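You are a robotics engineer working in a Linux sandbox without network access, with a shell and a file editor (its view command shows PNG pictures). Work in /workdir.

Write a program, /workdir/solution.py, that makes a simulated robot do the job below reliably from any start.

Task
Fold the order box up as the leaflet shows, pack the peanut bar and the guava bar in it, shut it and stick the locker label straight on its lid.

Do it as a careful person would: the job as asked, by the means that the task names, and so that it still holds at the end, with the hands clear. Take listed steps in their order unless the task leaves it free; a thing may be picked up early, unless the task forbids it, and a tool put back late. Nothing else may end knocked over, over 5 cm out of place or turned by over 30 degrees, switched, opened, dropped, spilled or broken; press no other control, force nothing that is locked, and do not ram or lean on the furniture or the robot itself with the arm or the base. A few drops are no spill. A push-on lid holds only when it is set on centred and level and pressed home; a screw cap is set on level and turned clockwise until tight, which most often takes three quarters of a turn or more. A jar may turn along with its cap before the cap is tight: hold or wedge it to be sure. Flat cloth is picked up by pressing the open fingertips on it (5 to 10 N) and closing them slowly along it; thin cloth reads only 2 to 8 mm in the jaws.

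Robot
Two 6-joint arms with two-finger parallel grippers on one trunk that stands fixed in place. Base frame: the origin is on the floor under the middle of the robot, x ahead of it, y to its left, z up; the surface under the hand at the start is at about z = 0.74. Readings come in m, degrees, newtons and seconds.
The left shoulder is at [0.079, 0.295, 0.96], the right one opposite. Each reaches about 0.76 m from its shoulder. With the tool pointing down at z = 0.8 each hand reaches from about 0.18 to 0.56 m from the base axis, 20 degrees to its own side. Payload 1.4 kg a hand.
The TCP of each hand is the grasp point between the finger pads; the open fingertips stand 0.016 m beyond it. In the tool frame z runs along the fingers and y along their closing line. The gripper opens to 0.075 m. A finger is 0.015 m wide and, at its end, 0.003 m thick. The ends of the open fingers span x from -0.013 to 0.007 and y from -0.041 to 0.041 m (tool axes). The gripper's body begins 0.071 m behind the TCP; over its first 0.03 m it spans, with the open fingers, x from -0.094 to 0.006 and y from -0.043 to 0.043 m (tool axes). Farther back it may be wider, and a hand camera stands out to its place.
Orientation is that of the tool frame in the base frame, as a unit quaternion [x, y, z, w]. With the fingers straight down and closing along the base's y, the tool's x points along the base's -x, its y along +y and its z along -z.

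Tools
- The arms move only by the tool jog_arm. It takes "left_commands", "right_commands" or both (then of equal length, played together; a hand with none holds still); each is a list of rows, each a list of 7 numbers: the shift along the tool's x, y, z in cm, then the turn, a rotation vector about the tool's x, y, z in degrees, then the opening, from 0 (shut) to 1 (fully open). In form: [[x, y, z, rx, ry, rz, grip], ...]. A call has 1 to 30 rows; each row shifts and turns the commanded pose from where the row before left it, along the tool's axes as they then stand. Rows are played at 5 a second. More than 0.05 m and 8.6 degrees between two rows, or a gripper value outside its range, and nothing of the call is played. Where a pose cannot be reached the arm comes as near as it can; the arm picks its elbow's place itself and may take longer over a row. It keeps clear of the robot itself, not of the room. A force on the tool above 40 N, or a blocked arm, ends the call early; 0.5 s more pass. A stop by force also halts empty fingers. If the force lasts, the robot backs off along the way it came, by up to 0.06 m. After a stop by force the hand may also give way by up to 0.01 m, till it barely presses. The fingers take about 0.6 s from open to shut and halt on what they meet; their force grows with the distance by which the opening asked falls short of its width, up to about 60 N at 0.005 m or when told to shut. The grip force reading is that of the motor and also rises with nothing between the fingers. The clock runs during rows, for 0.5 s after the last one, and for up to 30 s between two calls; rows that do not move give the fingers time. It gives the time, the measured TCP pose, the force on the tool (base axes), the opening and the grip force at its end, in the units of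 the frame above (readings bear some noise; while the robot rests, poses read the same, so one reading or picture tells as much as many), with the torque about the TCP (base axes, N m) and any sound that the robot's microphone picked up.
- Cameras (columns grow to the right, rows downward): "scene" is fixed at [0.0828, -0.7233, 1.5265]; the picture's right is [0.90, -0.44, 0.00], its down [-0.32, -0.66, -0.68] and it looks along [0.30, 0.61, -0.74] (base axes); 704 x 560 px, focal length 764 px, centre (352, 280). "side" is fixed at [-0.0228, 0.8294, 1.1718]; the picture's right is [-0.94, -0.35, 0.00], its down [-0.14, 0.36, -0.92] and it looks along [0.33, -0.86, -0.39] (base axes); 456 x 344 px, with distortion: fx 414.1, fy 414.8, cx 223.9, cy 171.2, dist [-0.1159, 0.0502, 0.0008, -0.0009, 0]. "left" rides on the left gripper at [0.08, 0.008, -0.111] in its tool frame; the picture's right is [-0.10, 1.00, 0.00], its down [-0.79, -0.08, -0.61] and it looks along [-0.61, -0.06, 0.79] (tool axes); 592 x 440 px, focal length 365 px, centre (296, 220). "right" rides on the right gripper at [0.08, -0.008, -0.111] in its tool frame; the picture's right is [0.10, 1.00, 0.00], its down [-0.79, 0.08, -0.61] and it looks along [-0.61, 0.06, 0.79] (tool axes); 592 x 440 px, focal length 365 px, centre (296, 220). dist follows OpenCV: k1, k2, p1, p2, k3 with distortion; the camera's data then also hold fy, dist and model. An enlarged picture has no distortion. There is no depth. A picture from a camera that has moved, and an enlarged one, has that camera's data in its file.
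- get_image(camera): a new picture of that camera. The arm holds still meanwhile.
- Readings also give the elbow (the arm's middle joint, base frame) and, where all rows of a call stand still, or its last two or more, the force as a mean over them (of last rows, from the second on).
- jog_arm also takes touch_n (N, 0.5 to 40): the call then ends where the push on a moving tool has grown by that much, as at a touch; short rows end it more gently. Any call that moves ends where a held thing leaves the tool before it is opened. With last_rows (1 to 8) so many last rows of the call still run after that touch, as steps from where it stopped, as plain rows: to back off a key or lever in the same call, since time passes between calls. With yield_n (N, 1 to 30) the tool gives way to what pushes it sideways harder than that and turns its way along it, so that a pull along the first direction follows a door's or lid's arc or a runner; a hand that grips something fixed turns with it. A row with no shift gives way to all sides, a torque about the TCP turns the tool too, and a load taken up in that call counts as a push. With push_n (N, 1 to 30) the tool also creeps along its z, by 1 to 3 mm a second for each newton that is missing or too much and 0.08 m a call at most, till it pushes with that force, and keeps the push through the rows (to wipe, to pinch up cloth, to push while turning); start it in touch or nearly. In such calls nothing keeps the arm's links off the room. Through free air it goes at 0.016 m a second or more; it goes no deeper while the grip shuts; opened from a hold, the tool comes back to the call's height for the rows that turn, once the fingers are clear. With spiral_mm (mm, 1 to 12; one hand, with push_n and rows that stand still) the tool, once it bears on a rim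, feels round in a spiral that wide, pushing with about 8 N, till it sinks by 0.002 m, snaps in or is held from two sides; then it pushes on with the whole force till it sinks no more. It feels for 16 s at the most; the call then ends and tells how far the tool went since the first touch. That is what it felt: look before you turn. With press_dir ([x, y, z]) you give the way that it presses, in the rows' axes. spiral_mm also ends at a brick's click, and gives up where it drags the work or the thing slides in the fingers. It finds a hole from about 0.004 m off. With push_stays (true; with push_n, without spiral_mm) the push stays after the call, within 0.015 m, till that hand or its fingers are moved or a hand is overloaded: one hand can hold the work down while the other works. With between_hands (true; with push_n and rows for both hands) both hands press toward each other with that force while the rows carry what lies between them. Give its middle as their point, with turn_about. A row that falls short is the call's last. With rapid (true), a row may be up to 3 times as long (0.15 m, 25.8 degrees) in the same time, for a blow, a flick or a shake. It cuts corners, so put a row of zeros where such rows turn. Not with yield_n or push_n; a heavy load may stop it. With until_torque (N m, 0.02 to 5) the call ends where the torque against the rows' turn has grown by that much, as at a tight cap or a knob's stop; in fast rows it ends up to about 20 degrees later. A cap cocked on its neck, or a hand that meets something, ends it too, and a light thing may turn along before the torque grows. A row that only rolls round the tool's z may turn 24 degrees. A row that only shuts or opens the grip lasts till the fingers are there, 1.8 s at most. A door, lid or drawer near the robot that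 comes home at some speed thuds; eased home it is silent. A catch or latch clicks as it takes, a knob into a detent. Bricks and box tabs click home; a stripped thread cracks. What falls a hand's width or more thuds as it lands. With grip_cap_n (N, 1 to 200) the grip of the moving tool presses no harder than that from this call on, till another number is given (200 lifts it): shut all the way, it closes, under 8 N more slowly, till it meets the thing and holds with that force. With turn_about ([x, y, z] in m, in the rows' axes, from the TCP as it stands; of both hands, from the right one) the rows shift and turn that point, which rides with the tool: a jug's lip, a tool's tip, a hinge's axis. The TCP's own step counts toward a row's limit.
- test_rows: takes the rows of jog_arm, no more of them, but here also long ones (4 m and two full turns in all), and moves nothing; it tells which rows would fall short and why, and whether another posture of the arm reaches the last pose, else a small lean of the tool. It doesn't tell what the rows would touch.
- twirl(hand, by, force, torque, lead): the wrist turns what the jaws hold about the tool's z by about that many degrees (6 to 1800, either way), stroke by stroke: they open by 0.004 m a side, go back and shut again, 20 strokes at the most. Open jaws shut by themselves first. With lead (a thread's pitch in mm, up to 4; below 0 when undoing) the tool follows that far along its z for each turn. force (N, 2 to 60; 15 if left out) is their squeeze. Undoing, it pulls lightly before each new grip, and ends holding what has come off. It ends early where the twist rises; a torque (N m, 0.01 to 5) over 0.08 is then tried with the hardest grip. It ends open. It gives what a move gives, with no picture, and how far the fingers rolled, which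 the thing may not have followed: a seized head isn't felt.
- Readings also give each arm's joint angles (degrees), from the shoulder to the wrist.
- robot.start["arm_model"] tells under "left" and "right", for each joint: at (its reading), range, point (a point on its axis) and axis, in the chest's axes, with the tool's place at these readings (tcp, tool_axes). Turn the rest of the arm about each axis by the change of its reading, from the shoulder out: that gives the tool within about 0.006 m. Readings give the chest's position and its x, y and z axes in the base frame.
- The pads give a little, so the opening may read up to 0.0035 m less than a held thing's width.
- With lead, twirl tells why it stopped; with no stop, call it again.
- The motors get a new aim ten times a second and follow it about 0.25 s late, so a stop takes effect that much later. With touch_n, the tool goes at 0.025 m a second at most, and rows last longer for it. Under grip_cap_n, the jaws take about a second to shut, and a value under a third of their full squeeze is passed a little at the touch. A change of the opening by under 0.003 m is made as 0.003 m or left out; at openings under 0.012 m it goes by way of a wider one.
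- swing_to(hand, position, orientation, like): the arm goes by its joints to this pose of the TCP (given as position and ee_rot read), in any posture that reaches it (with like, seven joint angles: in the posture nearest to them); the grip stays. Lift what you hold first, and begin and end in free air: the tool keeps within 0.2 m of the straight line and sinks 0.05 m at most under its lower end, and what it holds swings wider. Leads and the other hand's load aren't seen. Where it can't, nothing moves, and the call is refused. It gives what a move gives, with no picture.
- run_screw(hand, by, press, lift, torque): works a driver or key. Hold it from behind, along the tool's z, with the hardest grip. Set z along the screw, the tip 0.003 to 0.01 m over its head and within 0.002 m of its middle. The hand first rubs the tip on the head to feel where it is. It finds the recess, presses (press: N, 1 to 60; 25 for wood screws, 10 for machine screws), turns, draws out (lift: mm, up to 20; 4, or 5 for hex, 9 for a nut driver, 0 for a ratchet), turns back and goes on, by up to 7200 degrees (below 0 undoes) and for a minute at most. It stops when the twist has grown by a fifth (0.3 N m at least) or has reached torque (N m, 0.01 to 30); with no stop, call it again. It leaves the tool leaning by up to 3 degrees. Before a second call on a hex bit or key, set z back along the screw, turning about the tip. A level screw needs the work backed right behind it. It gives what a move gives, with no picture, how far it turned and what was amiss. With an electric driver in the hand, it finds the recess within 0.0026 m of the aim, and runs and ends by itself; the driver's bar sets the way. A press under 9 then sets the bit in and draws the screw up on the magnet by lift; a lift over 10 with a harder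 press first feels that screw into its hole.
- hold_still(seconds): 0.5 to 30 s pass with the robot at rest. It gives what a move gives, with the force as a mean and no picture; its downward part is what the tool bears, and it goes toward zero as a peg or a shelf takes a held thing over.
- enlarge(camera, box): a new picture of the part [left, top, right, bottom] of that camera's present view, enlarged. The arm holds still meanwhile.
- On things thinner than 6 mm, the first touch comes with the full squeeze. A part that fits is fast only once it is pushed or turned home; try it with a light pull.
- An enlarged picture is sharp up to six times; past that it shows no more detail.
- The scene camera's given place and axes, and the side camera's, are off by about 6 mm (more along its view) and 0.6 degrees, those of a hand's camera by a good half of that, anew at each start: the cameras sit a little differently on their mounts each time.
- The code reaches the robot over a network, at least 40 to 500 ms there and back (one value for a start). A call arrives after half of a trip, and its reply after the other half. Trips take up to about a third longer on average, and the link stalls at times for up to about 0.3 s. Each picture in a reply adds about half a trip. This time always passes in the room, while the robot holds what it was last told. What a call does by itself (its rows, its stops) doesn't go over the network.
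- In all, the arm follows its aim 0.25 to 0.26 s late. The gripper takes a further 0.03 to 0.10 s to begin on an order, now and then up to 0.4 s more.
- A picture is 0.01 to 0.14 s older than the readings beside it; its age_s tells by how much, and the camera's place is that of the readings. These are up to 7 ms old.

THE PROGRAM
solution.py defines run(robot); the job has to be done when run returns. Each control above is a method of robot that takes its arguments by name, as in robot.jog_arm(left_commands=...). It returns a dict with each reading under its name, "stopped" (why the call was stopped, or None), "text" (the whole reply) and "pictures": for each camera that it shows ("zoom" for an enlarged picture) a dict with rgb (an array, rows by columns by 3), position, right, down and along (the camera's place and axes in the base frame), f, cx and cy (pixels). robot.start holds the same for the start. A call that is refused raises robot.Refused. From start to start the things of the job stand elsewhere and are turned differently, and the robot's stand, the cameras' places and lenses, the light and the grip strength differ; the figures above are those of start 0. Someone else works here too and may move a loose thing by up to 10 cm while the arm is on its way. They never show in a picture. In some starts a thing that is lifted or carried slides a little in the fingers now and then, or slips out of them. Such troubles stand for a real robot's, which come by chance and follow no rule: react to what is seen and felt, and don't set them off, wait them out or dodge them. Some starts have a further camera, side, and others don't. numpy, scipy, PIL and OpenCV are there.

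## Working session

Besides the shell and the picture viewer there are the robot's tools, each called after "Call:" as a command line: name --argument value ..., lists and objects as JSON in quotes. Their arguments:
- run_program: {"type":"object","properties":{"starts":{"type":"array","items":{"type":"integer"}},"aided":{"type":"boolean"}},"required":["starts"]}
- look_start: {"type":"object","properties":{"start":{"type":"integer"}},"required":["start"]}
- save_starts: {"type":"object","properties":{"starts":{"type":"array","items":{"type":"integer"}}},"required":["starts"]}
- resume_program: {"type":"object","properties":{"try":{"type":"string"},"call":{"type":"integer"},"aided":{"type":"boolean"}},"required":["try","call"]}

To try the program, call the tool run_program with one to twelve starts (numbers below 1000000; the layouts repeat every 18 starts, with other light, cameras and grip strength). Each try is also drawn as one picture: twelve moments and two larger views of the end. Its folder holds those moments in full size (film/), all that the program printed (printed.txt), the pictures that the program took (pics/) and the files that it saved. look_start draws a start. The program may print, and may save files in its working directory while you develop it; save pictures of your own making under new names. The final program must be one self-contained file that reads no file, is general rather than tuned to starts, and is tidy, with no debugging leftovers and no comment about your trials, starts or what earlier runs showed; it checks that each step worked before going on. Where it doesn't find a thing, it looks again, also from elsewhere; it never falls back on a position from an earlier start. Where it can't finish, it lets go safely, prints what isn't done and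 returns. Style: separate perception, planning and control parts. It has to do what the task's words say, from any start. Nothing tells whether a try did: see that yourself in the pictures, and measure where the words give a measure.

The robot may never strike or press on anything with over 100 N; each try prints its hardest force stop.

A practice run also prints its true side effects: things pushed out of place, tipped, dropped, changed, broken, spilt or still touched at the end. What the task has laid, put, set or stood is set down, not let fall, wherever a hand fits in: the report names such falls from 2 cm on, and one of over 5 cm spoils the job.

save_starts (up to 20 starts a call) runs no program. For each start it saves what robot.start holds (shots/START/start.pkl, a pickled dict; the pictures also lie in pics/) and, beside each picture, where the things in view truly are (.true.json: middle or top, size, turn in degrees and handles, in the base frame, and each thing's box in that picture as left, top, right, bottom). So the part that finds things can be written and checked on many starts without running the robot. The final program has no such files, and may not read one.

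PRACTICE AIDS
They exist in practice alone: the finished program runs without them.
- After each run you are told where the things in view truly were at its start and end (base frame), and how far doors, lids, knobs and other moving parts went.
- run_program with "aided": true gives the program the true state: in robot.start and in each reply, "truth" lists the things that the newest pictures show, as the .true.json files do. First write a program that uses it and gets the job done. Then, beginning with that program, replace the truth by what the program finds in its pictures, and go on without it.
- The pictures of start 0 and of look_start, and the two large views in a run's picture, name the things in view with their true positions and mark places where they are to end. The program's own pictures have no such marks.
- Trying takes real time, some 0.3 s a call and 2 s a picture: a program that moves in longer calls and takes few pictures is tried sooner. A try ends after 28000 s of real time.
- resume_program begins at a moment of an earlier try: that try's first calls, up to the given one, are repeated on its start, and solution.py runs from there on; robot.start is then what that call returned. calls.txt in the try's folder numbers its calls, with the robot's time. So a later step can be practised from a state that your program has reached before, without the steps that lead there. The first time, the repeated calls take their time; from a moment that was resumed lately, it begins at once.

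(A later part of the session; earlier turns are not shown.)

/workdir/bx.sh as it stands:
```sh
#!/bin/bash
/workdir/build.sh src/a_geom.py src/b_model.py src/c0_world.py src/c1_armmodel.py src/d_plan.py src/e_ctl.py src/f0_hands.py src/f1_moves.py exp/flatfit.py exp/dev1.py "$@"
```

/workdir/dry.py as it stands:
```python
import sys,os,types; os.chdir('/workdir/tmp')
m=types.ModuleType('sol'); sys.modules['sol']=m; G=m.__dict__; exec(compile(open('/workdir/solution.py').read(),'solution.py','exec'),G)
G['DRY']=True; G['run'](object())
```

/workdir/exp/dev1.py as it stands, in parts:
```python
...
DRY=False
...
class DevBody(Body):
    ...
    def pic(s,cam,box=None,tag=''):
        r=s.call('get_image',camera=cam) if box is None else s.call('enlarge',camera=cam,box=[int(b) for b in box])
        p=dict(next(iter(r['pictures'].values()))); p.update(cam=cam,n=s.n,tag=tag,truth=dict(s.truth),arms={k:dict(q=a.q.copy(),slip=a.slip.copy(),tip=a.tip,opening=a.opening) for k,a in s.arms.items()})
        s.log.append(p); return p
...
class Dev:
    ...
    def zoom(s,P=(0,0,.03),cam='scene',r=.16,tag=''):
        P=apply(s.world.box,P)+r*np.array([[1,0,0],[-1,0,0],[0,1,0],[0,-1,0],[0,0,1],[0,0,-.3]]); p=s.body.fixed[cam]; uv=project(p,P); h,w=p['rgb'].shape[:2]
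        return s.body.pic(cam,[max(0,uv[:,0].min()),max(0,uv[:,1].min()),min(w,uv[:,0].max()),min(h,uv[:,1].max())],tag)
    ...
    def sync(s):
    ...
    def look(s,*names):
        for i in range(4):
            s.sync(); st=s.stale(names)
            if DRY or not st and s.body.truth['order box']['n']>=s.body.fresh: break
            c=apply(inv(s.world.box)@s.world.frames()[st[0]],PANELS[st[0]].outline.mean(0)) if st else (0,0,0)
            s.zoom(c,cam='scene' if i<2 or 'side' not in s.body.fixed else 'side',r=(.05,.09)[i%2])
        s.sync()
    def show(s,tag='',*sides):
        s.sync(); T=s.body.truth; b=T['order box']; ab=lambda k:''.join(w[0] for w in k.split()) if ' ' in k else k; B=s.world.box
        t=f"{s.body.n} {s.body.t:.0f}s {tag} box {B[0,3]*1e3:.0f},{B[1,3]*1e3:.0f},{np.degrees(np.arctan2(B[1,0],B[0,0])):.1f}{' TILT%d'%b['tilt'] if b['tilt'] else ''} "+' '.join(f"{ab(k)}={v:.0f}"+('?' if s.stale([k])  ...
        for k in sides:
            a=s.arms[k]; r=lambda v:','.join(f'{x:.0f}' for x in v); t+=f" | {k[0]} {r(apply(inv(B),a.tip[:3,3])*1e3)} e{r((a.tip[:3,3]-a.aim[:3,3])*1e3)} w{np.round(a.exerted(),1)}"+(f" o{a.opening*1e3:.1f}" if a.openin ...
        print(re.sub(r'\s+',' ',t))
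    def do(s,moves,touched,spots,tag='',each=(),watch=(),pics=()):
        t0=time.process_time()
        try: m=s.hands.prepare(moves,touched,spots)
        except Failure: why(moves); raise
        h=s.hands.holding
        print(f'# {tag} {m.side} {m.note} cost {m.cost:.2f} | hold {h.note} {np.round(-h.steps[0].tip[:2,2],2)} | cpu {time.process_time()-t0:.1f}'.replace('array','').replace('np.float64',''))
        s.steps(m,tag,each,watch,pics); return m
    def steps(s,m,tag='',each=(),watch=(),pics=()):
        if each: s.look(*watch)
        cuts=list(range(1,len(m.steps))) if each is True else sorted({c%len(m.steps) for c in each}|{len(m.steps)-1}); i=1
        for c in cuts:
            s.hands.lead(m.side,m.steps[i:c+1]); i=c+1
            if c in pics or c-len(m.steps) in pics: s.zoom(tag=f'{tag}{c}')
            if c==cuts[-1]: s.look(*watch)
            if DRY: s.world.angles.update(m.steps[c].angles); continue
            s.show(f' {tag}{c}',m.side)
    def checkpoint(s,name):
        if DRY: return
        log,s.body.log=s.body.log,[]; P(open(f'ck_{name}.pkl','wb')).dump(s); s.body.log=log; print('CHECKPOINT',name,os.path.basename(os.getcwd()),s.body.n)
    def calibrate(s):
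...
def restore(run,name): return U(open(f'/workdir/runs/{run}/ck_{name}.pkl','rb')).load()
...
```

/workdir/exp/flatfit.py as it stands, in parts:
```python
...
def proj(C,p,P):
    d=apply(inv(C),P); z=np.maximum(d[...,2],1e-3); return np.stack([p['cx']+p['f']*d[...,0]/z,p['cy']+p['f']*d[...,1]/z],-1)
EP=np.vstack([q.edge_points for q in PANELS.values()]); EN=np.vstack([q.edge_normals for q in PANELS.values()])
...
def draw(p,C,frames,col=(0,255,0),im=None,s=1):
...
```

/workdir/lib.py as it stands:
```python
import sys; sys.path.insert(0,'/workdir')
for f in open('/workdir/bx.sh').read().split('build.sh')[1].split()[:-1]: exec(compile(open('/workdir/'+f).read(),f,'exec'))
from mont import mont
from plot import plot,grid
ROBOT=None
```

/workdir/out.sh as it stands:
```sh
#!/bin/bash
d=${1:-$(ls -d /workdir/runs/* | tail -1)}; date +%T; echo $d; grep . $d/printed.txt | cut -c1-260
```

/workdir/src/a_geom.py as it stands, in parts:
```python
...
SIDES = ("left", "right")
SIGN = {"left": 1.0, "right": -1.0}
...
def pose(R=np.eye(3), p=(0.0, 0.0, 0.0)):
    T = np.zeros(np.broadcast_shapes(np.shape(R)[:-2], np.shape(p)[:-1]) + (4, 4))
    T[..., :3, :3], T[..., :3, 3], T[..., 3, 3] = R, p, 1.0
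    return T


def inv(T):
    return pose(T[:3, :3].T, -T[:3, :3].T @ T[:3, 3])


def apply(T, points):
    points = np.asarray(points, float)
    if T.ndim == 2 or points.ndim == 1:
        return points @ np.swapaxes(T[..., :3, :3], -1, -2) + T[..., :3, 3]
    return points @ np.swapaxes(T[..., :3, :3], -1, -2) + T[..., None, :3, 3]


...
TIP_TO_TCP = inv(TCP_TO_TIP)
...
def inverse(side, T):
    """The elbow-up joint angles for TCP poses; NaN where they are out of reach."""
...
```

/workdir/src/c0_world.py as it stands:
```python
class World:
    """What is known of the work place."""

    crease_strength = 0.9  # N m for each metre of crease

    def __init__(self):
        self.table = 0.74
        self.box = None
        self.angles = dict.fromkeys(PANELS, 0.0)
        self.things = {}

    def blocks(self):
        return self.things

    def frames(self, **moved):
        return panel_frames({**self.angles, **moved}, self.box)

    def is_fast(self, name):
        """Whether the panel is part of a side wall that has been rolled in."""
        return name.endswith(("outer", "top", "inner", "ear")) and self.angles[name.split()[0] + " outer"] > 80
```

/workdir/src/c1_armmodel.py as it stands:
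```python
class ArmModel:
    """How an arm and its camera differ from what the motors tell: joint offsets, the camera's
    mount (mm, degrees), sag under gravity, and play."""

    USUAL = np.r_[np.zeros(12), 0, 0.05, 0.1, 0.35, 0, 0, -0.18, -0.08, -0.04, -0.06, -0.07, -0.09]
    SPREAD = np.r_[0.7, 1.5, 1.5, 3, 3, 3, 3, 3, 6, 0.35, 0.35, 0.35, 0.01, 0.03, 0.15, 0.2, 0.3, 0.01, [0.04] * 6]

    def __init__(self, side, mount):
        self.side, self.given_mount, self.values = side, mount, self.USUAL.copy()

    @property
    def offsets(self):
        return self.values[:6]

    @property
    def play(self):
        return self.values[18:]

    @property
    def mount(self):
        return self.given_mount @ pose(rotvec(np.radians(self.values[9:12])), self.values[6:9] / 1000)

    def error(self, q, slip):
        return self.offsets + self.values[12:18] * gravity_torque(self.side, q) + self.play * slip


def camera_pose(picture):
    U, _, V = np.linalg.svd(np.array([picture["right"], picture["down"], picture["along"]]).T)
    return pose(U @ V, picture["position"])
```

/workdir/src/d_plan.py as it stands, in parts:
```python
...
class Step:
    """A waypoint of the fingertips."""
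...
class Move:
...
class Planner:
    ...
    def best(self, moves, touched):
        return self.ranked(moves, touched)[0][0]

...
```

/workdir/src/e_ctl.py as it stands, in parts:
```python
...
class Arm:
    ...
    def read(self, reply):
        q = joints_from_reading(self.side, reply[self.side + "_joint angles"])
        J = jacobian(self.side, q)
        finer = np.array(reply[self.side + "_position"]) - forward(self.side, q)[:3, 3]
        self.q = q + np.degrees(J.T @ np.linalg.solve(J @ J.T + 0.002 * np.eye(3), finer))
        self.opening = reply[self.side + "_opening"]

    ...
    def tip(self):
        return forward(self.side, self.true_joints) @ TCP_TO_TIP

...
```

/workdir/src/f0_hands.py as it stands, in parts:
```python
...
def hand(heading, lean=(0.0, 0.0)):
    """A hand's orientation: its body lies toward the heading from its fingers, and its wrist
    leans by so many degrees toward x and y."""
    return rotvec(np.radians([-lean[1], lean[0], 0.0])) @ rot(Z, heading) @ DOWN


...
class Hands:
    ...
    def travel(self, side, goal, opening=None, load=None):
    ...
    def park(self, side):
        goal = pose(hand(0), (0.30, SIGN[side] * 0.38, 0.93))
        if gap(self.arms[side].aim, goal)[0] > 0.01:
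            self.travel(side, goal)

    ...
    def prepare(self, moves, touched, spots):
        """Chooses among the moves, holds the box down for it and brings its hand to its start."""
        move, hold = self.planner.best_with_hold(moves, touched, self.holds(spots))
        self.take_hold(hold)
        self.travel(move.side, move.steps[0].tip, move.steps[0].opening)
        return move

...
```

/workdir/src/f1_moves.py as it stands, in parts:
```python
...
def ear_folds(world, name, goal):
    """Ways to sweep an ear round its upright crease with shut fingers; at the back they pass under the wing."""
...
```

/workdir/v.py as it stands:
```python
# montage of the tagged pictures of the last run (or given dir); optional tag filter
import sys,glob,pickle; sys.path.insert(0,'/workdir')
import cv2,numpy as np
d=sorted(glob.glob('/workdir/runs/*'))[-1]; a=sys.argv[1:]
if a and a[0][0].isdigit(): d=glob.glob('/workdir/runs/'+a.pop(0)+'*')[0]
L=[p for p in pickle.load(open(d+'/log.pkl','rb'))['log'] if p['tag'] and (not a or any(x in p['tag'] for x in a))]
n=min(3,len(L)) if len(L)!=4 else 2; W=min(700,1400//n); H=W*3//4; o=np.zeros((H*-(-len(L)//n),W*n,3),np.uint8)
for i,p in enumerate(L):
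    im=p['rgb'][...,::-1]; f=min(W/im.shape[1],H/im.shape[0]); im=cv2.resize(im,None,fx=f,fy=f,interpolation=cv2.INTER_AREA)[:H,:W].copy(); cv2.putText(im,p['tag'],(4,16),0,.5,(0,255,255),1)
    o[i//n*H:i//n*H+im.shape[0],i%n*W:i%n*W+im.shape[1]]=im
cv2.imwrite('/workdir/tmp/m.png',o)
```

```bash
cd /workdir && cat > exp/e19.py <<'E'
def main(robot):
    global D
    d=D=restore('041_start4','lift'); w=d.world; H=d.hands
    n='right back ear'
    d.look(n,'back','right wing','lid'); d.show('start'); d.zoom(tag='start')
    m=d.do(ear_folds(w,n,140),[n,'back'],[(0,50,1.5,0),(0,50,1.5)],n,each=(1,2,3,4,5),watch=[n,'back'],pics=(1,2,3,4,5))
    for s in m.steps: print(np.round(apply(inv(w.box),s.tip[:3,3])*1e3),np.round(-s.tip[:3,2],2),s.angles)
E
./bx.sh exp/e19.py && python3 dry.py | cut -c1-200
```

```text
117 368s start box 356,1,-0.9 front=78 back=66 tuck=1? lfe=80 lbe=82 lo=11 lt=1 li=1 rfe=89 rbe=1
# right back ear right (60, 0.6, 48, 12, (1.2)) cost 2.77 | hold (0, 50, 1.5, 0) [0.01 0.34] | cpu 0.5
[  81. -173.   50.] [ 0.17 -0.74  0.65] {}
[  81. -138.   15.] [ 0.17 -0.74  0.65] {}
[  70. -137.   15.] [ 0.17 -0.74  0.65] {'right back ear': np.float64(1.0)}
[  46. -136.   15.] [ 0.12 -0.74  0.66] {'right back ear': np.float64(20.857142857142858)}
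[  30. -129.   15.] [ 0.07 -0.74  0.67] {'right back ear': np.float64(40.714285714285715)}
[  18. -116.   14.] [ 0.02 -0.74  0.67] {'right back ear': np.float64(60.57142857142857)}
[  10. -100.   14.] [-0.05 -0.68  0.73] {'right back ear': np.float64(80.42857142857143)}
[  9. -85.  13.] [-0.2  -0.55  0.81] {'right back ear': np.float64(100.28571428571429)}
[ 12. -73.  14.] [-0.35 -0.4   0.85] {'right back ear': np.float64(120.14285714285714)}
[ 22. -59.  14.] [-0.42 -0.32  0.85] {'right back ear': np.float64(140.0)}
[ 10. -79.  13.] [-0.26 -0.49  0.83] {'right back ear': np.float64(108.0)}
[  11. -103.   14.] [-0.02 -0.71  0.7 ] {'right back ear': np.float64(76.0)}
[  14. -115.   14.] [-0.02 -0.71  0.7 ] {'right back ear': np.float64(76.0)}
[  14. -150.   49.] [-0.02 -0.71  0.7 ] {'right back ear': np.float64(76.0)}
```

Call:
resume_program --try "041_start4" --call 117 --aided true

```text
start 4: the program ran to its end; ended at 416 s after 24 calls; force stops 0; side effects: ob box is still touched; picture: runs/043_start4/film.png
truly, at the start (base frame, m): order box middle [0.365, 0.065, 0.741], turned -96.0 degrees; peanut bar middle [0.58, 0.353, 0.748], turned 123.0 degrees; order box inside top [0.369, 0.064, 0.743], turned -96.0 degrees; guava bar middle [0.319, 0.309, 0.748], turned 105.0 degrees; locker label middle [0.524, -0.265, 0.815], turned -123.0 degrees; order box right front ear middle [0.269, -0.04, 0.741], turned to -0.0 degrees (shut 90.0, open 0.0); order box right outer wall middle [0.352, -0.057, 0.741], turned to -0.0 degrees (shut 90.0, open 0.0); order box right wall top middle [0.348, -0.089, 0.741], turned to 0.0 degrees (shut 90.0, open 0.0); order box right inner wall middle [0.345, -0.121, 0.741], turned to 0.0 degrees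 (shut 90.0, open 0.0); order box front wall middle [0.281, 0.074, 0.741], turned to 0.0 degrees (shut 90.0, open 0.0); order box left front ear middle [0.294, 0.188, 0.741], turned to -0.0 degrees (shut 90.0, open 0.0); order box left inner wall middle [0.386, 0.25, 0.741], turned to 0.0 degrees (shut 90.0, open 0.0); order box left wall top middle [0.382, 0.219, 0.741], turned to 0.0 degrees (shut 90.0, open 0.0); order box left outer wall middle [0.379, 0.186, 0.741], turned to -0.0 degrees (shut 90.0, open 0.0); order box right back ear middle [0.436, -0.059, 0.741], turned to 0.0 degrees (shut 90.0, open 0.0); order box back wall middle [0.45, 0.055, 0.741], turned to -0.0 degrees (shut 90.0, open 0.0)
truly, at the end (base frame, m): order box middle [0.356, 0.001, 0.741], turned -91.0 degrees; peanut bar middle [0.58, 0.353, 0.748], turned 123.0 degrees; order box inside top [0.36, 0.001, 0.743], turned -91.0 degrees; guava bar middle [0.319, 0.309, 0.748], turned 105.0 degrees; locker label middle [0.524, -0.265, 0.815], turned -123.0 degrees; order box left front ear middle [0.319, 0.096, 0.774], turned to 79.6 degrees (shut 90.0, open 0.0); order box left back ear middle [0.401, 0.093, 0.777], turned to 82.2 degrees (shut 90.0, open 0.0); order box left outer wall middle [0.357, 0.123, 0.747], turned to 10.5 degrees (shut 90.0, open 0.0); order box right wall top middle [0.354, -0.154, 0.742], turned to -0.1 degrees (shut 90.0, open 0.0); order box right inner wall middle [0.353, -0.186, 0.741], turned to 0.1 degrees (shut 90.0, open 0.0); order box right outer wall middle [0.354, -0.122, 0.742], turned to 0.0 degrees (shut 90.0, open 0.0); order box front wall middle [0.293, 0.002, 0.77], turned to 78.0 degrees (shut 90.0, open 0.0); order box right back ear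 middle [0.421, -0.115, 0.767], turned to 1.2 degrees (shut 90.0, open 0.0); order box back wall middle [0.423, 0.0, 0.768], turned to 67.4 degrees (shut 90.0, open 0.0); order box left wall top middle [0.358, 0.155, 0.753], turned to 1.2 degrees (shut 90.0, open 0.0); order box right front ear middle [0.317, -0.089, 0.774], turned to 89.3 degrees (shut 90.0, open 0.0)
truly, parts that move: order box right front ear turns from 90 (shut) to 0 (open) degrees: -0 at the start, -0 to 89.3 on the way, 89.3 at the end; order box right outer wall turns from 90 (shut) to 0 (open) degrees: -0 at the start, -0 to -0 on the way, 0 at the end; order box right wall top turns from 90 (shut) to 0 (open) degrees: 0 at the start, -0.1 to 0 on the way, -0.1 at the end; order box right inner wall turns from 90 (shut) to 0 (open) degrees: 0 at the start, 0 to 0.1 on the way, 0.1 at the end; order box front wall turns from 90 (shut) to 0 (open) degrees: 0 at the start, 0 to 78.3 on the way, 78 at the end; order box left front ear turns from 90 (shut) to 0 (open) degrees: -0 at the start, -0 to 79.6 on the way, 79.6 at the end; order box left inner wall turns from 90 (shut) to 0 (open) degrees: 0 at the start, 0 to 1.3 on the way, 1.3 at the end; order box left wall top turns from 90 (shut) to 0 (open) degrees: 0 at the start, 0 to 1.2 on the way, 1.2 at the end
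```

```bash
cd /workdir && ./out.sh | head -12; python3 v.py
```

```text
07:18:52
/workdir/runs/043_start4
121 368s start box 356,1,-0.9 front=78 back=66 tuck=1? lfe=80 lbe=82 lo=11 lt=1 li=1 rfe=89 rbe=1
# right back ear right (60, 0.6, 48, 12, (1.2)) cost 2.77 | hold (0, 50, 1.5, 0) [0.01 0.34] | cpu 0.4
130 392s right back ear1 box 356,1,-0.6 front=78 back=66 tuck=1? lfe=80 lbe=82 lo=10 lt=1 li=1? rfe=89? rbe=1 | r 79,-137,15 e-1,1,-0 w[ 0. -0.3 -0. ]
132 393s right back ear2 box 356,1,-0.6 front=78 back=66 tuck=1? lfe=80 lbe=82 lo=10 lt=1 li=1? rfe=89? rbe=1 | r 70,-137,21 e2,0,6 w[-0.3 1.1 -1.9]
134 395s right back ear3 box 356,1,-0.6 front=78 back=67 tuck=1? lfe=80 lbe=82 lo=10 lt=1 li=1? rfe=89 rbe=1 | r 38,-135,20 e-7,1,5 w[ 0.1 1.2 -1.3]
136 397s right back ear4 box 356,1,-0.6 front=78 back=67 tuck=1? lfe=80 lbe=82 lo=10 lt=1 li=1? rfe=89 rbe=1 | r 23,-126,20 e-6,2,5 w[ 0.2 1.4 -1.5]
138 399s right back ear5 box 356,1,-0.6 front=78 back=67 tuck=1? lfe=80 lbe=82 lo=10 lt=1 li=1? rfe=89 rbe=1 | r 12,-114,20 e-4,3,6 w[ 0.4 2.1 -2. ]
141 416s right back ear13 box 356,1,-0.6 front=78 back=67 tuck=1? lfe=80 lbe=82 lo=10 lt=1 li=1? rfe=89 rbe=1 | r 14,-149,52 e2,0,3 w[ 0. 1.1 -1.3]
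[  79. -173.   50.] [ 0.17 -0.74  0.65] {}
[  79. -138.   15.] [ 0.17 -0.74  0.65] {}
```

View /workdir/tmp/m.png

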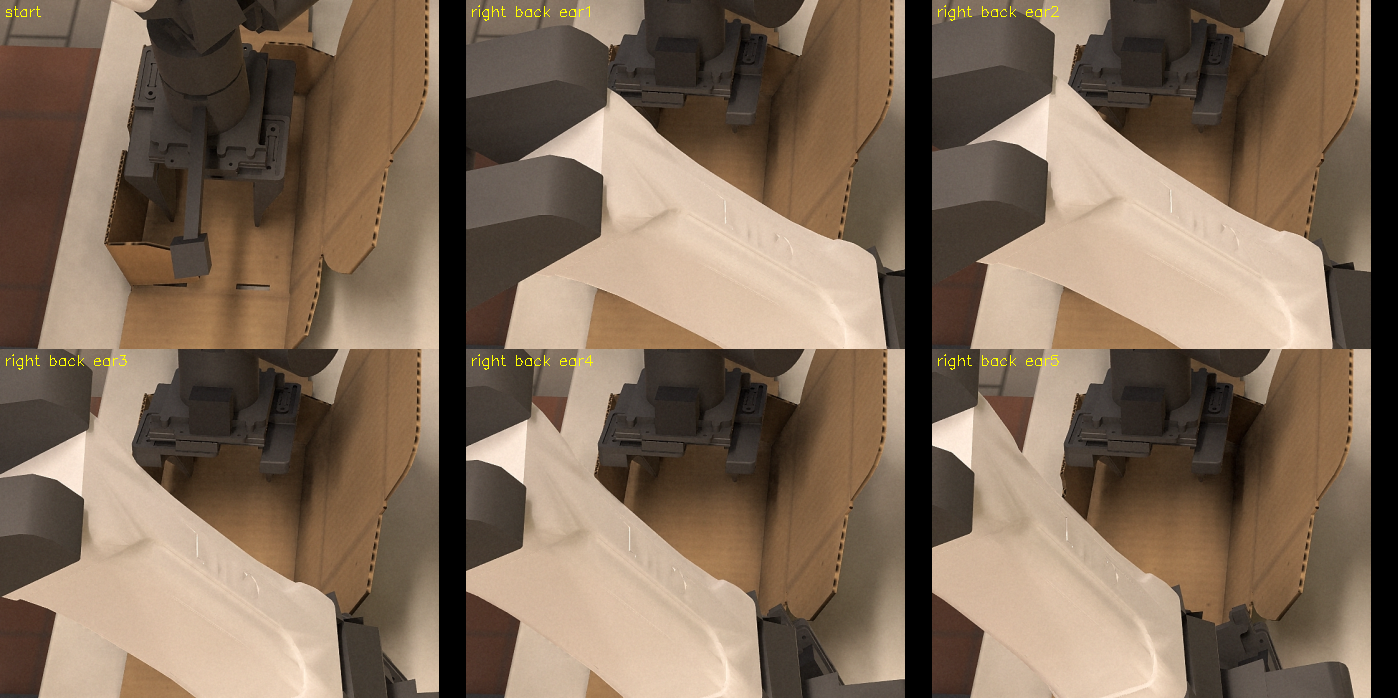

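```bash
cd /workdir && python3 - <<'E'
import re
s=open('exp/dev1.py').read()
s=s.replace("    def checkpoint(s,name):","""    def handpic(s,k,tag='',over=True):
        if DRY: return
        p=s.body.pic(k,tag=tag); s.sync(); a=s.arms[k]; p['C']=a.tip@TIP_TO_TCP@a.model.mount; p['box']=s.world.box; p['angles']=dict(s.world.angles); p['raw']=p['rgb']
        if over: p['rgb']=draw(p,p['C'],s.world.frames())[...,::-1]
    def checkpoint(s,name):""")
s=s.replace("if c in pics or c-len(m.steps) in pics: s.zoom(tag=f'{tag}{c}')","""if c in pics or c-len(m.steps) in pics:
                for cam in getattr(s,'cams',['scene']): s.handpic(cam,f'{tag}{c}') if cam in SIDES else s.zoom(cam=cam,tag=f'{tag}{c}')""")
open('exp/dev1.py','w').write(s)
E
cat > exp/e19.py <<'E'
def main(robot):
    global D
    d=D=restore('041_start4','lift'); w=d.world; H=d.hands
    n='right back ear'; d.cams=['right']
    m=H.prepare(ear_folds(w,n,140),[n,'back'],[(0,50,1.5,0),(0,50,1.5)]); d.handpic('right','s0')
    m.steps=m.steps[:4]; d.steps(m,'e',each=(1,2,3),watch=[n,'back'],pics=(1,2,3)); print(d.arms['right'].q)
E
./bx.sh exp/e19.py && python3 dry.py | cut -c1-200
```

```text
[  6.5712  49.5258   5.4496  41.4449  48.6067 -42.2601]
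```

Call:
resume_program --try "041_start4" --call 117 --aided true

```text
start 4: the program ran to its end; ended at 394 s after 13 calls; force stops 0; side effects: ob box is still touched; picture: runs/044_start4/film.png
truly, at the start (base frame, m): order box middle [0.365, 0.065, 0.741], turned -96.0 degrees; peanut bar middle [0.58, 0.353, 0.748], turned 123.0 degrees; order box inside top [0.369, 0.064, 0.743], turned -96.0 degrees; guava bar middle [0.319, 0.309, 0.748], turned 105.0 degrees; locker label middle [0.524, -0.265, 0.815], turned -123.0 degrees; order box right front ear middle [0.269, -0.04, 0.741], turned to -0.0 degrees (shut 90.0, open 0.0); order box right outer wall middle [0.352, -0.057, 0.741], turned to -0.0 degrees (shut 90.0, open 0.0); order box right wall top middle [0.348, -0.089, 0.741], turned to 0.0 degrees (shut 90.0, open 0.0); order box right inner wall middle [0.345, -0.121, 0.741], turned to 0.0 degrees (shut 90.0, open 0.0); order box front wall middle [0.281, 0.074, 0.741], turned to 0.0 degrees (shut 90.0, open 0.0); order box left front ear middle [0.294, 0.188, 0.741], turned to -0.0 degrees (shut 90.0, open 0.0); order box left inner wall middle [0.386, 0.25, 0.741], turned to 0.0 degrees (shut 90.0, open 0.0); order box left wall top middle [0.382, 0.219, 0.741], turned to 0.0 degrees (shut 90.0, open 0.0); order box left outer wall middle [0.379, 0.186, 0.741], turned to -0.0 degrees (shut 90.0, open 0.0); order box right back ear middle [0.436, -0.059, 0.741], turned to 0.0 degrees (shut 90.0, open 0.0); order box back wall middle [0.45, 0.055, 0.741], turned to -0.0 degrees (shut 90.0, open 0.0)
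truly, at the end (base frame, m): order box middle [0.356, 0.001, 0.741], turned -91.0 degrees; peanut bar middle [0.58, 0.353, 0.748], turned 123.0 degrees; order box inside top [0.36, 0.001, 0.743], turned -91.0 degrees; guava bar middle [0.319, 0.309, 0.748], turned 105.0 degrees; locker label middle [0.524, -0.265, 0.815], turned -123.0 degrees; order box right wall top middle [0.354, -0.154, 0.742], turned to -0.1 degrees (shut 90.0, open 0.0); order box right back ear middle [0.421, -0.115, 0.767], turned to 1.9 degrees (shut 90.0, open 0.0); order box left front ear middle [0.319, 0.096, 0.774], turned to 79.6 degrees (shut 90.0, open 0.0); order box right outer wall middle [0.354, -0.122, 0.742], turned to 0.0 degrees (shut 90.0, open 0.0); order box right inner wall middle [0.353, -0.186, 0.742], turned to 0.1 degrees (shut 90.0, open 0.0); order box left back ear middle [0.402, 0.093, 0.777], turned to 82.2 degrees (shut 90.0, open 0.0); order box left outer wall middle [0.357, 0.123, 0.747], turned to 10.5 degrees (shut 90.0, open 0.0); order box front wall middle [0.293, 0.002, 0.77], turned to 78.3 degrees (shut 90.0, open 0.0); order box back wall middle [0.424, 0.0, 0.768], turned to 66.3 degrees (shut 90.0, open 0.0); order box left wall top middle [0.358, 0.155, 0.753], turned to 1.2 degrees (shut 90.0, open 0.0); order box right front ear middle [0.317, -0.089, 0.774], turned to 89.3 degrees (shut 90.0, open 0.0)
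truly, parts that move: order box right front ear turns from 90 (shut) to 0 (open) degrees: -0 at the start, -0 to 89.3 on the way, 89.3 at the end; order box right outer wall turns from 90 (shut) to 0 (open) degrees: -0 at the start, -0 to -0 on the way, 0 at the end; order box right wall top turns from 90 (shut) to 0 (open) degrees: 0 at the start, -0.1 to 0 on the way, -0.1 at the end; order box right inner wall turns from 90 (shut) to 0 (open) degrees: 0 at the start, 0 to 0.1 on the way, 0.1 at the end; order box front wall turns from 90 (shut) to 0 (open) degrees: 0 at the start, 0 to 78.3 on the way, 78.3 at the end; order box left front ear turns from 90 (shut) to 0 (open) degrees: -0 at the start, -0 to 79.6 on the way, 79.6 at the end; order box left inner wall turns from 90 (shut) to 0 (open) degrees: 0 at the start, 0 to 1.3 on the way, 1.3 at the end; order box left wall top turns from 90 (shut) to 0 (open) degrees: 0 at the start, 0 to 1.2 on the way, 1.2 at the end
```

```bash
cd /workdir && ./out.sh | head -12; python3 v.py
```

```text
07:20:52
/workdir/runs/044_start4
126 390s e1 box 356,1,-0.6 front=78 back=66 tuck=1? lfe=80 lbe=82 lo=10 lt=1 li=1? rfe=89? rbe=1 | r 78,-136,14 e-1,1,-1 w[ 0.2 -0.2 -0.2]
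128 392s e2 box 356,1,-0.6 front=78 back=66 tuck=1? lfe=80 lbe=82 lo=10 lt=1 li=1? rfe=89? rbe=1 | r 70,-137,21 e2,0,5 w[-0.1 1.1 -1.8]
130 394s e3 box 356,1,-0.6 front=78 back=66 tuck=1? lfe=80 lbe=82 lo=10 lt=1 li=1? rfe=89 rbe=2 | r 38,-135,20 e-7,1,5 w[ 0.2 1.1 -1.2]
[  6.8808  49.1286   5.5703  43.512   49.1155 -43.0952]
```

View /workdir/tmp/m.png

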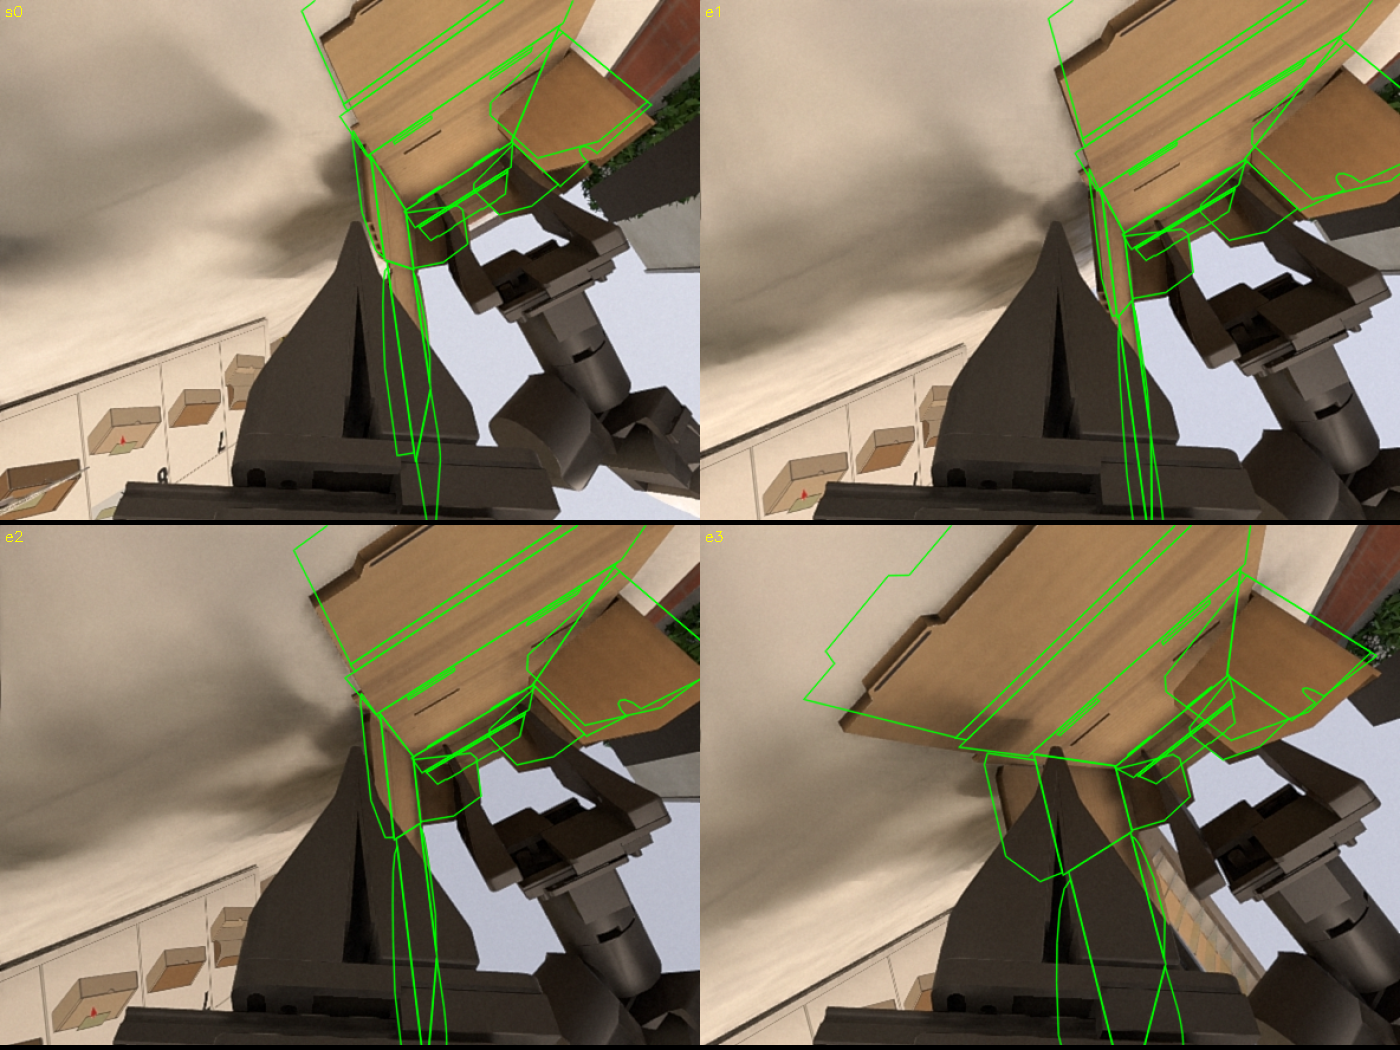

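```bash
cd /workdir
cat > exp/e20.py <<'E'
def main(robot):
    global D
    d=D=Dev(robot); w=d.world; H=d.hands; d.calibrate(); d.zoom(r=.3); d.sync(); rg=np.random.default_rng(1)
    for k in SIDES:
        n=0; a=d.arms[k]; got=[]
        while len(got)<(2 if DRY else 36):
            R=hand(rg.uniform(-150,150),np.array([rg.uniform(-45,30),SIGN[k]*rg.uniform(-35,60)])); T=pose(R,apply(w.box,[rg.uniform(-.1,.12),SIGN[k]*rg.uniform(-.02,.2),rg.uniform(.03,.14)]))
            C=T@TIP_TO_TCP@a.model.mount; P=apply(w.box,EP); uv=proj(C,robot.start['pictures'][k],P)
            if ((uv>0)&(uv<[592,330])).all(1).sum()<110: continue
            try: m=H.planner.best([Move(k,[Step(T,.075)])],())
            except Failure: continue
            if m.cost<.7: got.append(T)
        while got:
            T=got.pop(int(np.argmin([np.abs(inverse(k,T@TIP_TO_TCP)-a.q).max() for T in got]))); H.travel(k,T,.075); d.body.pic(k,tag='rich')
        H.park(k)
E
./bx.sh exp/e20.py; cat tmp/cal.py | head -50
```

```text
exec(open('/workdir/lib.py').read())
for run in sys.argv[1:]:
    d=restore(run,'cal'); L=pickle.load(open(f'/workdir/runs/{run}/log.pkl','rb')); B=d.world.box; PV=pose(p=[0,0,.13]); obs=[]
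    for p in L['log']:
        k=p['cam']; f=flatfit(p,B,d.wb[k])
        if f['inl']>50 and np.median(abs(f['r']))<.3: obs.append((k,p,inv(B)@f['C']@PV,np.linalg.cholesky(np.linalg.inv(f['cov']+np.diag([.0004**2]*3+[.0015**2]*3))).T,f))
    tips={k:fingertips(np.median([o[1]['rgb'] for o in obs if o[0]==k],0)) for k in SIDES}
    def res(x,pr=0):
        o=[x[48:]/[20,20,3,1]]; Bx=B@pose(rot(Z,x[50]),(x[48]/1e3,x[49]/1e3,x[51]/1e3))
        for i,k in enumerate(SIDES):
            m=d.arms[k].model; m.values=x[24*i:24*i+24]; p=[q[1] for q in obs if q[0]==k][0]
            o+=[(m.values-m.USUAL)/m.SPREAD,(proj(m.mount,p,np.array([[.0068,-.0388,.0135],[.0068,.0388,.0135]]))-tips[k]).ravel()/.5]
        for k,p,M,W,f in obs:
            a=p['arms'][k]; m=d.arms[k].model; D=inv(Bx@M)@forward(k,a['q']+m.error(a['q'],a['slip']))@m.mount@PV
            e=np.r_[D[:3,3],log_rot(D[:3,:3])]; o.append(W@e)
            if pr: print(k[0],p['n'],f['inl'],f['vis'],'%.2f'%np.median(abs(f['r'])),np.round(e[:3]*1e3,1),np.round(np.degrees(e[3:]),2),'%.1f'%np.linalg.norm(o[-1]),p.get('age_s'))
        return np.concatenate(o)
    r=least_squares(res,np.r_[ArmModel.USUAL,ArmModel.USUAL,0,0,0,0],max_nfev=8); r=least_squares(res,r.x,loss='cauchy',f_scale=1.5,max_nfev=30); res(r.x,1)
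    print('cal',len(obs),np.round(r.x[:12],1),np.round(r.x[24:36],1),'box',np.round(r.x[48:],1),'rms %.2f'%r.fun[60:].std())
```

Call:
run_program --starts '[4,23,47]' --aided true

```text
start 4: the program ran to its end; ended at 279 s after 183 calls; force stops 0; side effects: none; picture: runs/045_start4/film.png
truly, at the start (base frame, m): order box middle [0.365, 0.065, 0.741], turned -96.0 degrees; peanut bar middle [0.58, 0.353, 0.748], turned 123.0 degrees; order box inside top [0.369, 0.064, 0.743], turned -96.0 degrees; guava bar middle [0.319, 0.309, 0.748], turned 105.0 degrees; locker label middle [0.524, -0.265, 0.815], turned -123.0 degrees; order box right front ear middle [0.269, -0.04, 0.741], turned to -0.0 degrees (shut 90.0, open 0.0); order box right outer wall middle [0.352, -0.057, 0.741], turned to -0.0 degrees (shut 90.0, open 0.0); order box right wall top middle [0.348, -0.089, 0.741], turned to 0.0 degrees (shut 90.0, open 0.0); order box right inner wall middle [0.345, -0.121, 0.741], turned to 0.0 degrees (shut 90.0, open 0.0); order box front wall middle [0.281, 0.074, 0.741], turned to 0.0 degrees (shut 90.0, open 0.0); order box left front ear middle [0.294, 0.188, 0.741], turned to -0.0 degrees (shut 90.0, open 0.0); order box left inner wall middle [0.386, 0.25, 0.741], turned to 0.0 degrees (shut 90.0, open 0.0); order box left wall top middle [0.382, 0.219, 0.741], turned to 0.0 degrees (shut 90.0, open 0.0); order box left outer wall middle [0.379, 0.186, 0.741], turned to -0.0 degrees (shut 90.0, open 0.0); order box right back ear middle [0.436, -0.059, 0.741], turned to 0.0 degrees (shut 90.0, open 0.0); order box back wall middle [0.45, 0.055, 0.741], turned to -0.0 degrees (shut 90.0, open 0.0)
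truly, at the end (base frame, m): order box middle [0.372, 0.066, 0.742], turned -93.0 degrees; peanut bar middle [0.58, 0.353, 0.748], turned 123.0 degrees; order box inside top [0.376, 0.066, 0.743], turned -93.0 degrees; guava bar middle [0.319, 0.309, 0.748], turned 105.0 degrees; locker label middle [0.524, -0.265, 0.815], turned -123.0 degrees; order box left inner wall middle [0.382, 0.253, 0.742], turned to 0.0 degrees (shut 90.0, open 0.0); order box left wall top middle [0.381, 0.221, 0.742], turned to 0.0 degrees (shut 90.0, open 0.0); order box left front ear middle [0.294, 0.186, 0.742], turned to 0.0 degrees (shut 90.0, open 0.0); order box left outer wall middle [0.379, 0.189, 0.742], turned to 0.0 degrees (shut 90.0, open 0.0); order box left back ear middle [0.463, 0.177, 0.742], turned to 0.0 degrees (shut 90.0, open 0.0); label feeder middle [0.575, -0.298, 0.777], turned -123.0 degrees; order box right inner wall middle [0.363, -0.12, 0.742], turned to -0.0 degrees (shut 90.0, open 0.0); order box front wall middle [0.287, 0.071, 0.742], turned to 0.0 degrees (shut 90.0, open 0.0); order box right wall top middle [0.364, -0.088, 0.742], turned to -0.0 degrees (shut 90.0, open 0.0); order box left lid wing middle [0.548, 0.161, 0.742], turned to 0.0 degrees (shut 90.0, open 0.0); order box right outer wall middle [0.366, -0.056, 0.742], turned to 0.0 degrees (shut 90.0, open 0.0)
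truly, parts that move: order box right front ear turns from 90 (shut) to 0 (open) degrees: -0 at the start, -0 to -0 on the way, 0 at the end; order box right outer wall turns from 90 (shut) to 0 (open) degrees: -0 at the start, -0 to -0 on the way, 0 at the end; order box right wall top turns from 90 (shut) to 0 (open) degrees: 0 at the start, 0 to 0 on the way, -0 at the end; order box right inner wall turns from 90 (shut) to 0 (open) degrees: 0 at the start, 0 to 0 on the way, -0 at the end; order box front wall turns from 90 (shut) to 0 (open) degrees: 0 at the start, 0 to 0 on the way, 0 at the end; order box left front ear turns from 90 (shut) to 0 (open) degrees: -0 at the start, -0 to -0 on the way, 0 at the end; order box left inner wall turns from 90 (shut) to 0 (open) degrees: 0 at the start, 0 to 0 on the way, 0 at the end; order box left wall top turns from 90 (shut) to 0 (open) degrees: 0 at the start, 0 to 0 on the way, 0 at the end

start 23: the program ran to its end; ended at 266 s after 183 calls; force stops 0; side effects: none; picture: runs/045_start23/film.png
truly, at the start (base frame, m): order box middle [0.343, 0.112, 0.741], turned -90.0 degrees; peanut bar middle [0.304, 0.381, 0.748], turned -28.0 degrees; order box inside top [0.347, 0.112, 0.743], turned -90.0 degrees; guava bar middle [0.4, 0.425, 0.748], turned -176.0 degrees; locker label middle [0.49, -0.283, 0.815], turned -78.0 degrees; order box right front ear middle [0.259, -0.003, 0.741], turned to -0.0 degrees (shut 90.0, open 0.0); order box left inner wall middle [0.341, 0.299, 0.741], turned to 0.0 degrees (shut 90.0, open 0.0); order box left wall top middle [0.341, 0.267, 0.741], turned to 0.0 degrees (shut 90.0, open 0.0); order box right outer wall middle [0.344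, -0.01, 0.741], turned to -0.0 degrees (shut 90.0, open 0.0); order box left outer wall middle [0.342, 0.235, 0.741], turned to -0.0 degrees (shut 90.0, open 0.0); order box right wall top middle [0.344, -0.043, 0.741], turned to 0.0 degrees (shut 90.0, open 0.0); order box left front ear middle [0.258, 0.226, 0.741], turned to -0.0 degrees (shut 90.0, open 0.0); order box front wall middle [0.257, 0.112, 0.741], turned to 0.0 degrees (shut 90.0, open 0.0); order box right inner wall middle [0.344, -0.074, 0.741], turned to 0.0 degrees (shut 90.0, open 0.0); order box left back ear middle [0.426, 0.228, 0.741], turned to 0.0 degrees (shut 90.0, open 0.0); order box right back ear middle [0.428, -0.002, 0.741], turned to 0.0 degrees (shut 90.0, open 0.0)
truly, at the end (base frame, m): order box middle [0.349, 0.114, 0.742], turned -87.0 degrees; peanut bar middle [0.304, 0.381, 0.748], turned -28.0 degrees; order box inside top [0.353, 0.115, 0.743], turned -87.0 degrees; guava bar middle [0.4, 0.425, 0.748], turned -176.0 degrees; locker label middle [0.49, -0.283, 0.815], turned -78.0 degrees; order box left inner wall middle [0.339, 0.301, 0.742], turned to 0.0 degrees (shut 90.0, open 0.0); order box left wall top middle [0.341, 0.269, 0.742], turned to 0.0 degrees (shut 90.0, open 0.0); order box left outer wall middle [0.342, 0.237, 0.742], turned to 0.0 degrees (shut 90.0, open 0.0); order box left front ear middle [0.259, 0.224, 0.742], turned to 0.0 degrees (shut 90.0, open 0.0); order box left back ear middle [0.427, 0.234, 0.742], turned to 0.0 degrees (shut 90.0, open 0.0); label feeder middle [0.549, -0.271, 0.777], turned -78.0 degrees; order box left lid wing middle [0.514, 0.227, 0.742], turned to 0.0 degrees (shut 90.0, open 0.0); order box front wall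 middle [0.264, 0.11, 0.742], turned to 0.0 degrees (shut 90.0, open 0.0); order box back wall middle [0.435, 0.119, 0.742], turned to -0.0 degrees (shut 90.0, open 0.0); order box right inner wall middle [0.36, -0.072, 0.742], turned to 0.0 degrees (shut 90.0, open 0.0); order box right wall top middle [0.358, -0.04, 0.742], turned to 0.0 degrees (shut 90.0, open 0.0)
truly, parts that move: order box right front ear turns from 90 (shut) to 0 (open) degrees: -0 at the start, -0 to -0 on the way, 0 at the end; order box left inner wall turns from 90 (shut) to 0 (open) degrees: 0 at the start, 0 to 0 on the way, 0 at the end; order box left wall top turns from 90 (shut) to 0 (open) degrees: 0 at the start, 0 to 0 on the way, 0 at the end; order box right outer wall turns from 90 (shut) to 0 (open) degrees: -0 at the start, -0 to -0 on the way, 0 at the end; order box left outer wall turns from 90 (shut) to 0 (open) degrees: -0 at the start, -0 to -0 on the way, 0 at the end; order box right wall top turns from 90 (shut) to 0 (open) degrees: 0 at the start, 0 to 0 on the way, 0 at the end; order box left front ear turns from 90 (shut) to 0 (open) degrees: -0 at the start, -0 to -0 on the way, 0 at the end; order box front wall turns from 90 (shut) to 0 (open) degrees: 0 at the start, 0 to 0 on the way, 0 at the end

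start 47: the program ran to its end; ended at 278 s after 180 calls; force stops 0; side effects: none; picture: runs/045_start47/film.png
truly, at the start (base frame, m): order box middle [0.448, 0.087, 0.741], turned -124.0 degrees; peanut bar middle [0.548, 0.399, 0.748], turned 54.0 degrees; order box inside top [0.452, 0.085, 0.743], turned -124.0 degrees; guava bar middle [0.569, 0.546, 0.748], turned -37.0 degrees; locker label middle [0.376, -0.263, 0.815], turned -78.0 degrees; order box right front ear middle [0.314, 0.039, 0.741], turned to -0.0 degrees (shut 90.0, open 0.0); order box right inner wall middle [0.344, -0.068, 0.741], turned to 0.0 degrees (shut 90.0, open 0.0); order box right wall top middle [0.362, -0.041, 0.741], turned to 0.0 degrees (shut 90.0, open 0.0); order box right outer wall middle [0.38, -0.014, 0.741], turned to -0.0 degrees (shut 90.0, open 0.0); order box right back ear middle [0.454, -0.055, 0.741], turned to 0.0 degrees (shut 90.0, open 0.0); order box front wall middle [0.377, 0.135, 0.741], turned to 0.0 degrees (shut 90.0, open 0.0); order box back wall middle [0.519, 0.04, 0.741], turned to -0.0 degrees (shut 90.0, open 0.0); label feeder middle [0.435, -0.251, 0.777], turned -78.0 degrees; order box right lid wing middle [0.532, -0.093, 0.741], turned to 0.0 degrees (shut 90.0, open 0.0); order box left front ear middle [0.442, 0.23, 0.741], turned to -0.0 degrees (shut 90.0, open 0.0); order box lid middle [0.589, -0.007, 0.741], turned to -0.0 degrees (shut 90.0, open 0.0)
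truly, at the end (base frame, m): order box middle [0.453, 0.085, 0.742], turned -124.0 degrees; peanut bar middle [0.548, 0.399, 0.748], turned 54.0 degrees; order box inside top [0.457, 0.083, 0.743], turned -124.0 degrees; guava bar middle [0.569, 0.546, 0.748], turned -37.0 degrees; locker label middle [0.376, -0.263, 0.815], turned -78.0 degrees; label feeder middle [0.435, -0.251, 0.777], turned -78.0 degrees; order box left front ear middle [0.449, 0.228, 0.742], turned to 0.0 degrees (shut 90.0, open 0.0); order box front wall middle [0.383, 0.134, 0.742], turned to 0.0 degrees (shut 90.0, open 0.0); order box left inner wall middle [0.559, 0.239, 0.742], turned to 0.0 degrees (shut 90.0, open 0.0); order box left outer wall middle [0.523, 0.186, 0.742], turned to 0.0 degrees (shut 90.0, open 0.0); order box right inner wall middle [0.348, -0.068, 0.742], turned to -0.0 degrees (shut 90.0, open 0.0); order box right wall top middle [0.366, -0.042, 0.742], turned to -0.0 degrees (shut 90.0, open 0.0); order box right front ear middle [0.319, 0.038, 0.742], turned to 0.0 degrees (shut 90.0, open 0.0); order box right back ear middle [0.458, -0.057, 0.742], turned to 0.0 degrees (shut 90.0, open 0.0); order box right lid wing middle [0.535, -0.096, 0.742], turned to -0.0 degrees (shut 90.0, open 0.0); order box right outer wall middle [0.384, -0.016, 0.742], turned to 0.0 degrees (shut 90.0, open 0.0)
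truly, parts that move: order box right front ear turns from 90 (shut) to 0 (open) degrees: -0 at the start, -0 to -0 on the way, 0 at the end; order box right inner wall turns from 90 (shut) to 0 (open) degrees: 0 at the start, 0 to 0 on the way, -0 at the end; order box right wall top turns from 90 (shut) to 0 (open) degrees: 0 at the start, 0 to 0 on the way, -0 at the end; order box right outer wall turns from 90 (shut) to 0 (open) degrees: -0 at the start, -0 to -0 on the way, 0 at the end; order box right back ear turns from 90 (shut) to 0 (open) degrees: 0 at the start, 0 to 0 on the way, 0 at the end; order box front wall turns from 90 (shut) to 0 (open) degrees: 0 at the start, 0 to 0 on the way, 0 at the end; order box back wall turns from 90 (shut) to 0 (open) degrees: -0 at the start, -0 to -0 on the way, -0 at the end; order box right lid wing turns from 90 (shut) to 0 (open) degrees: 0 at the start, 0 to 0 on the way, -0 at the end
```

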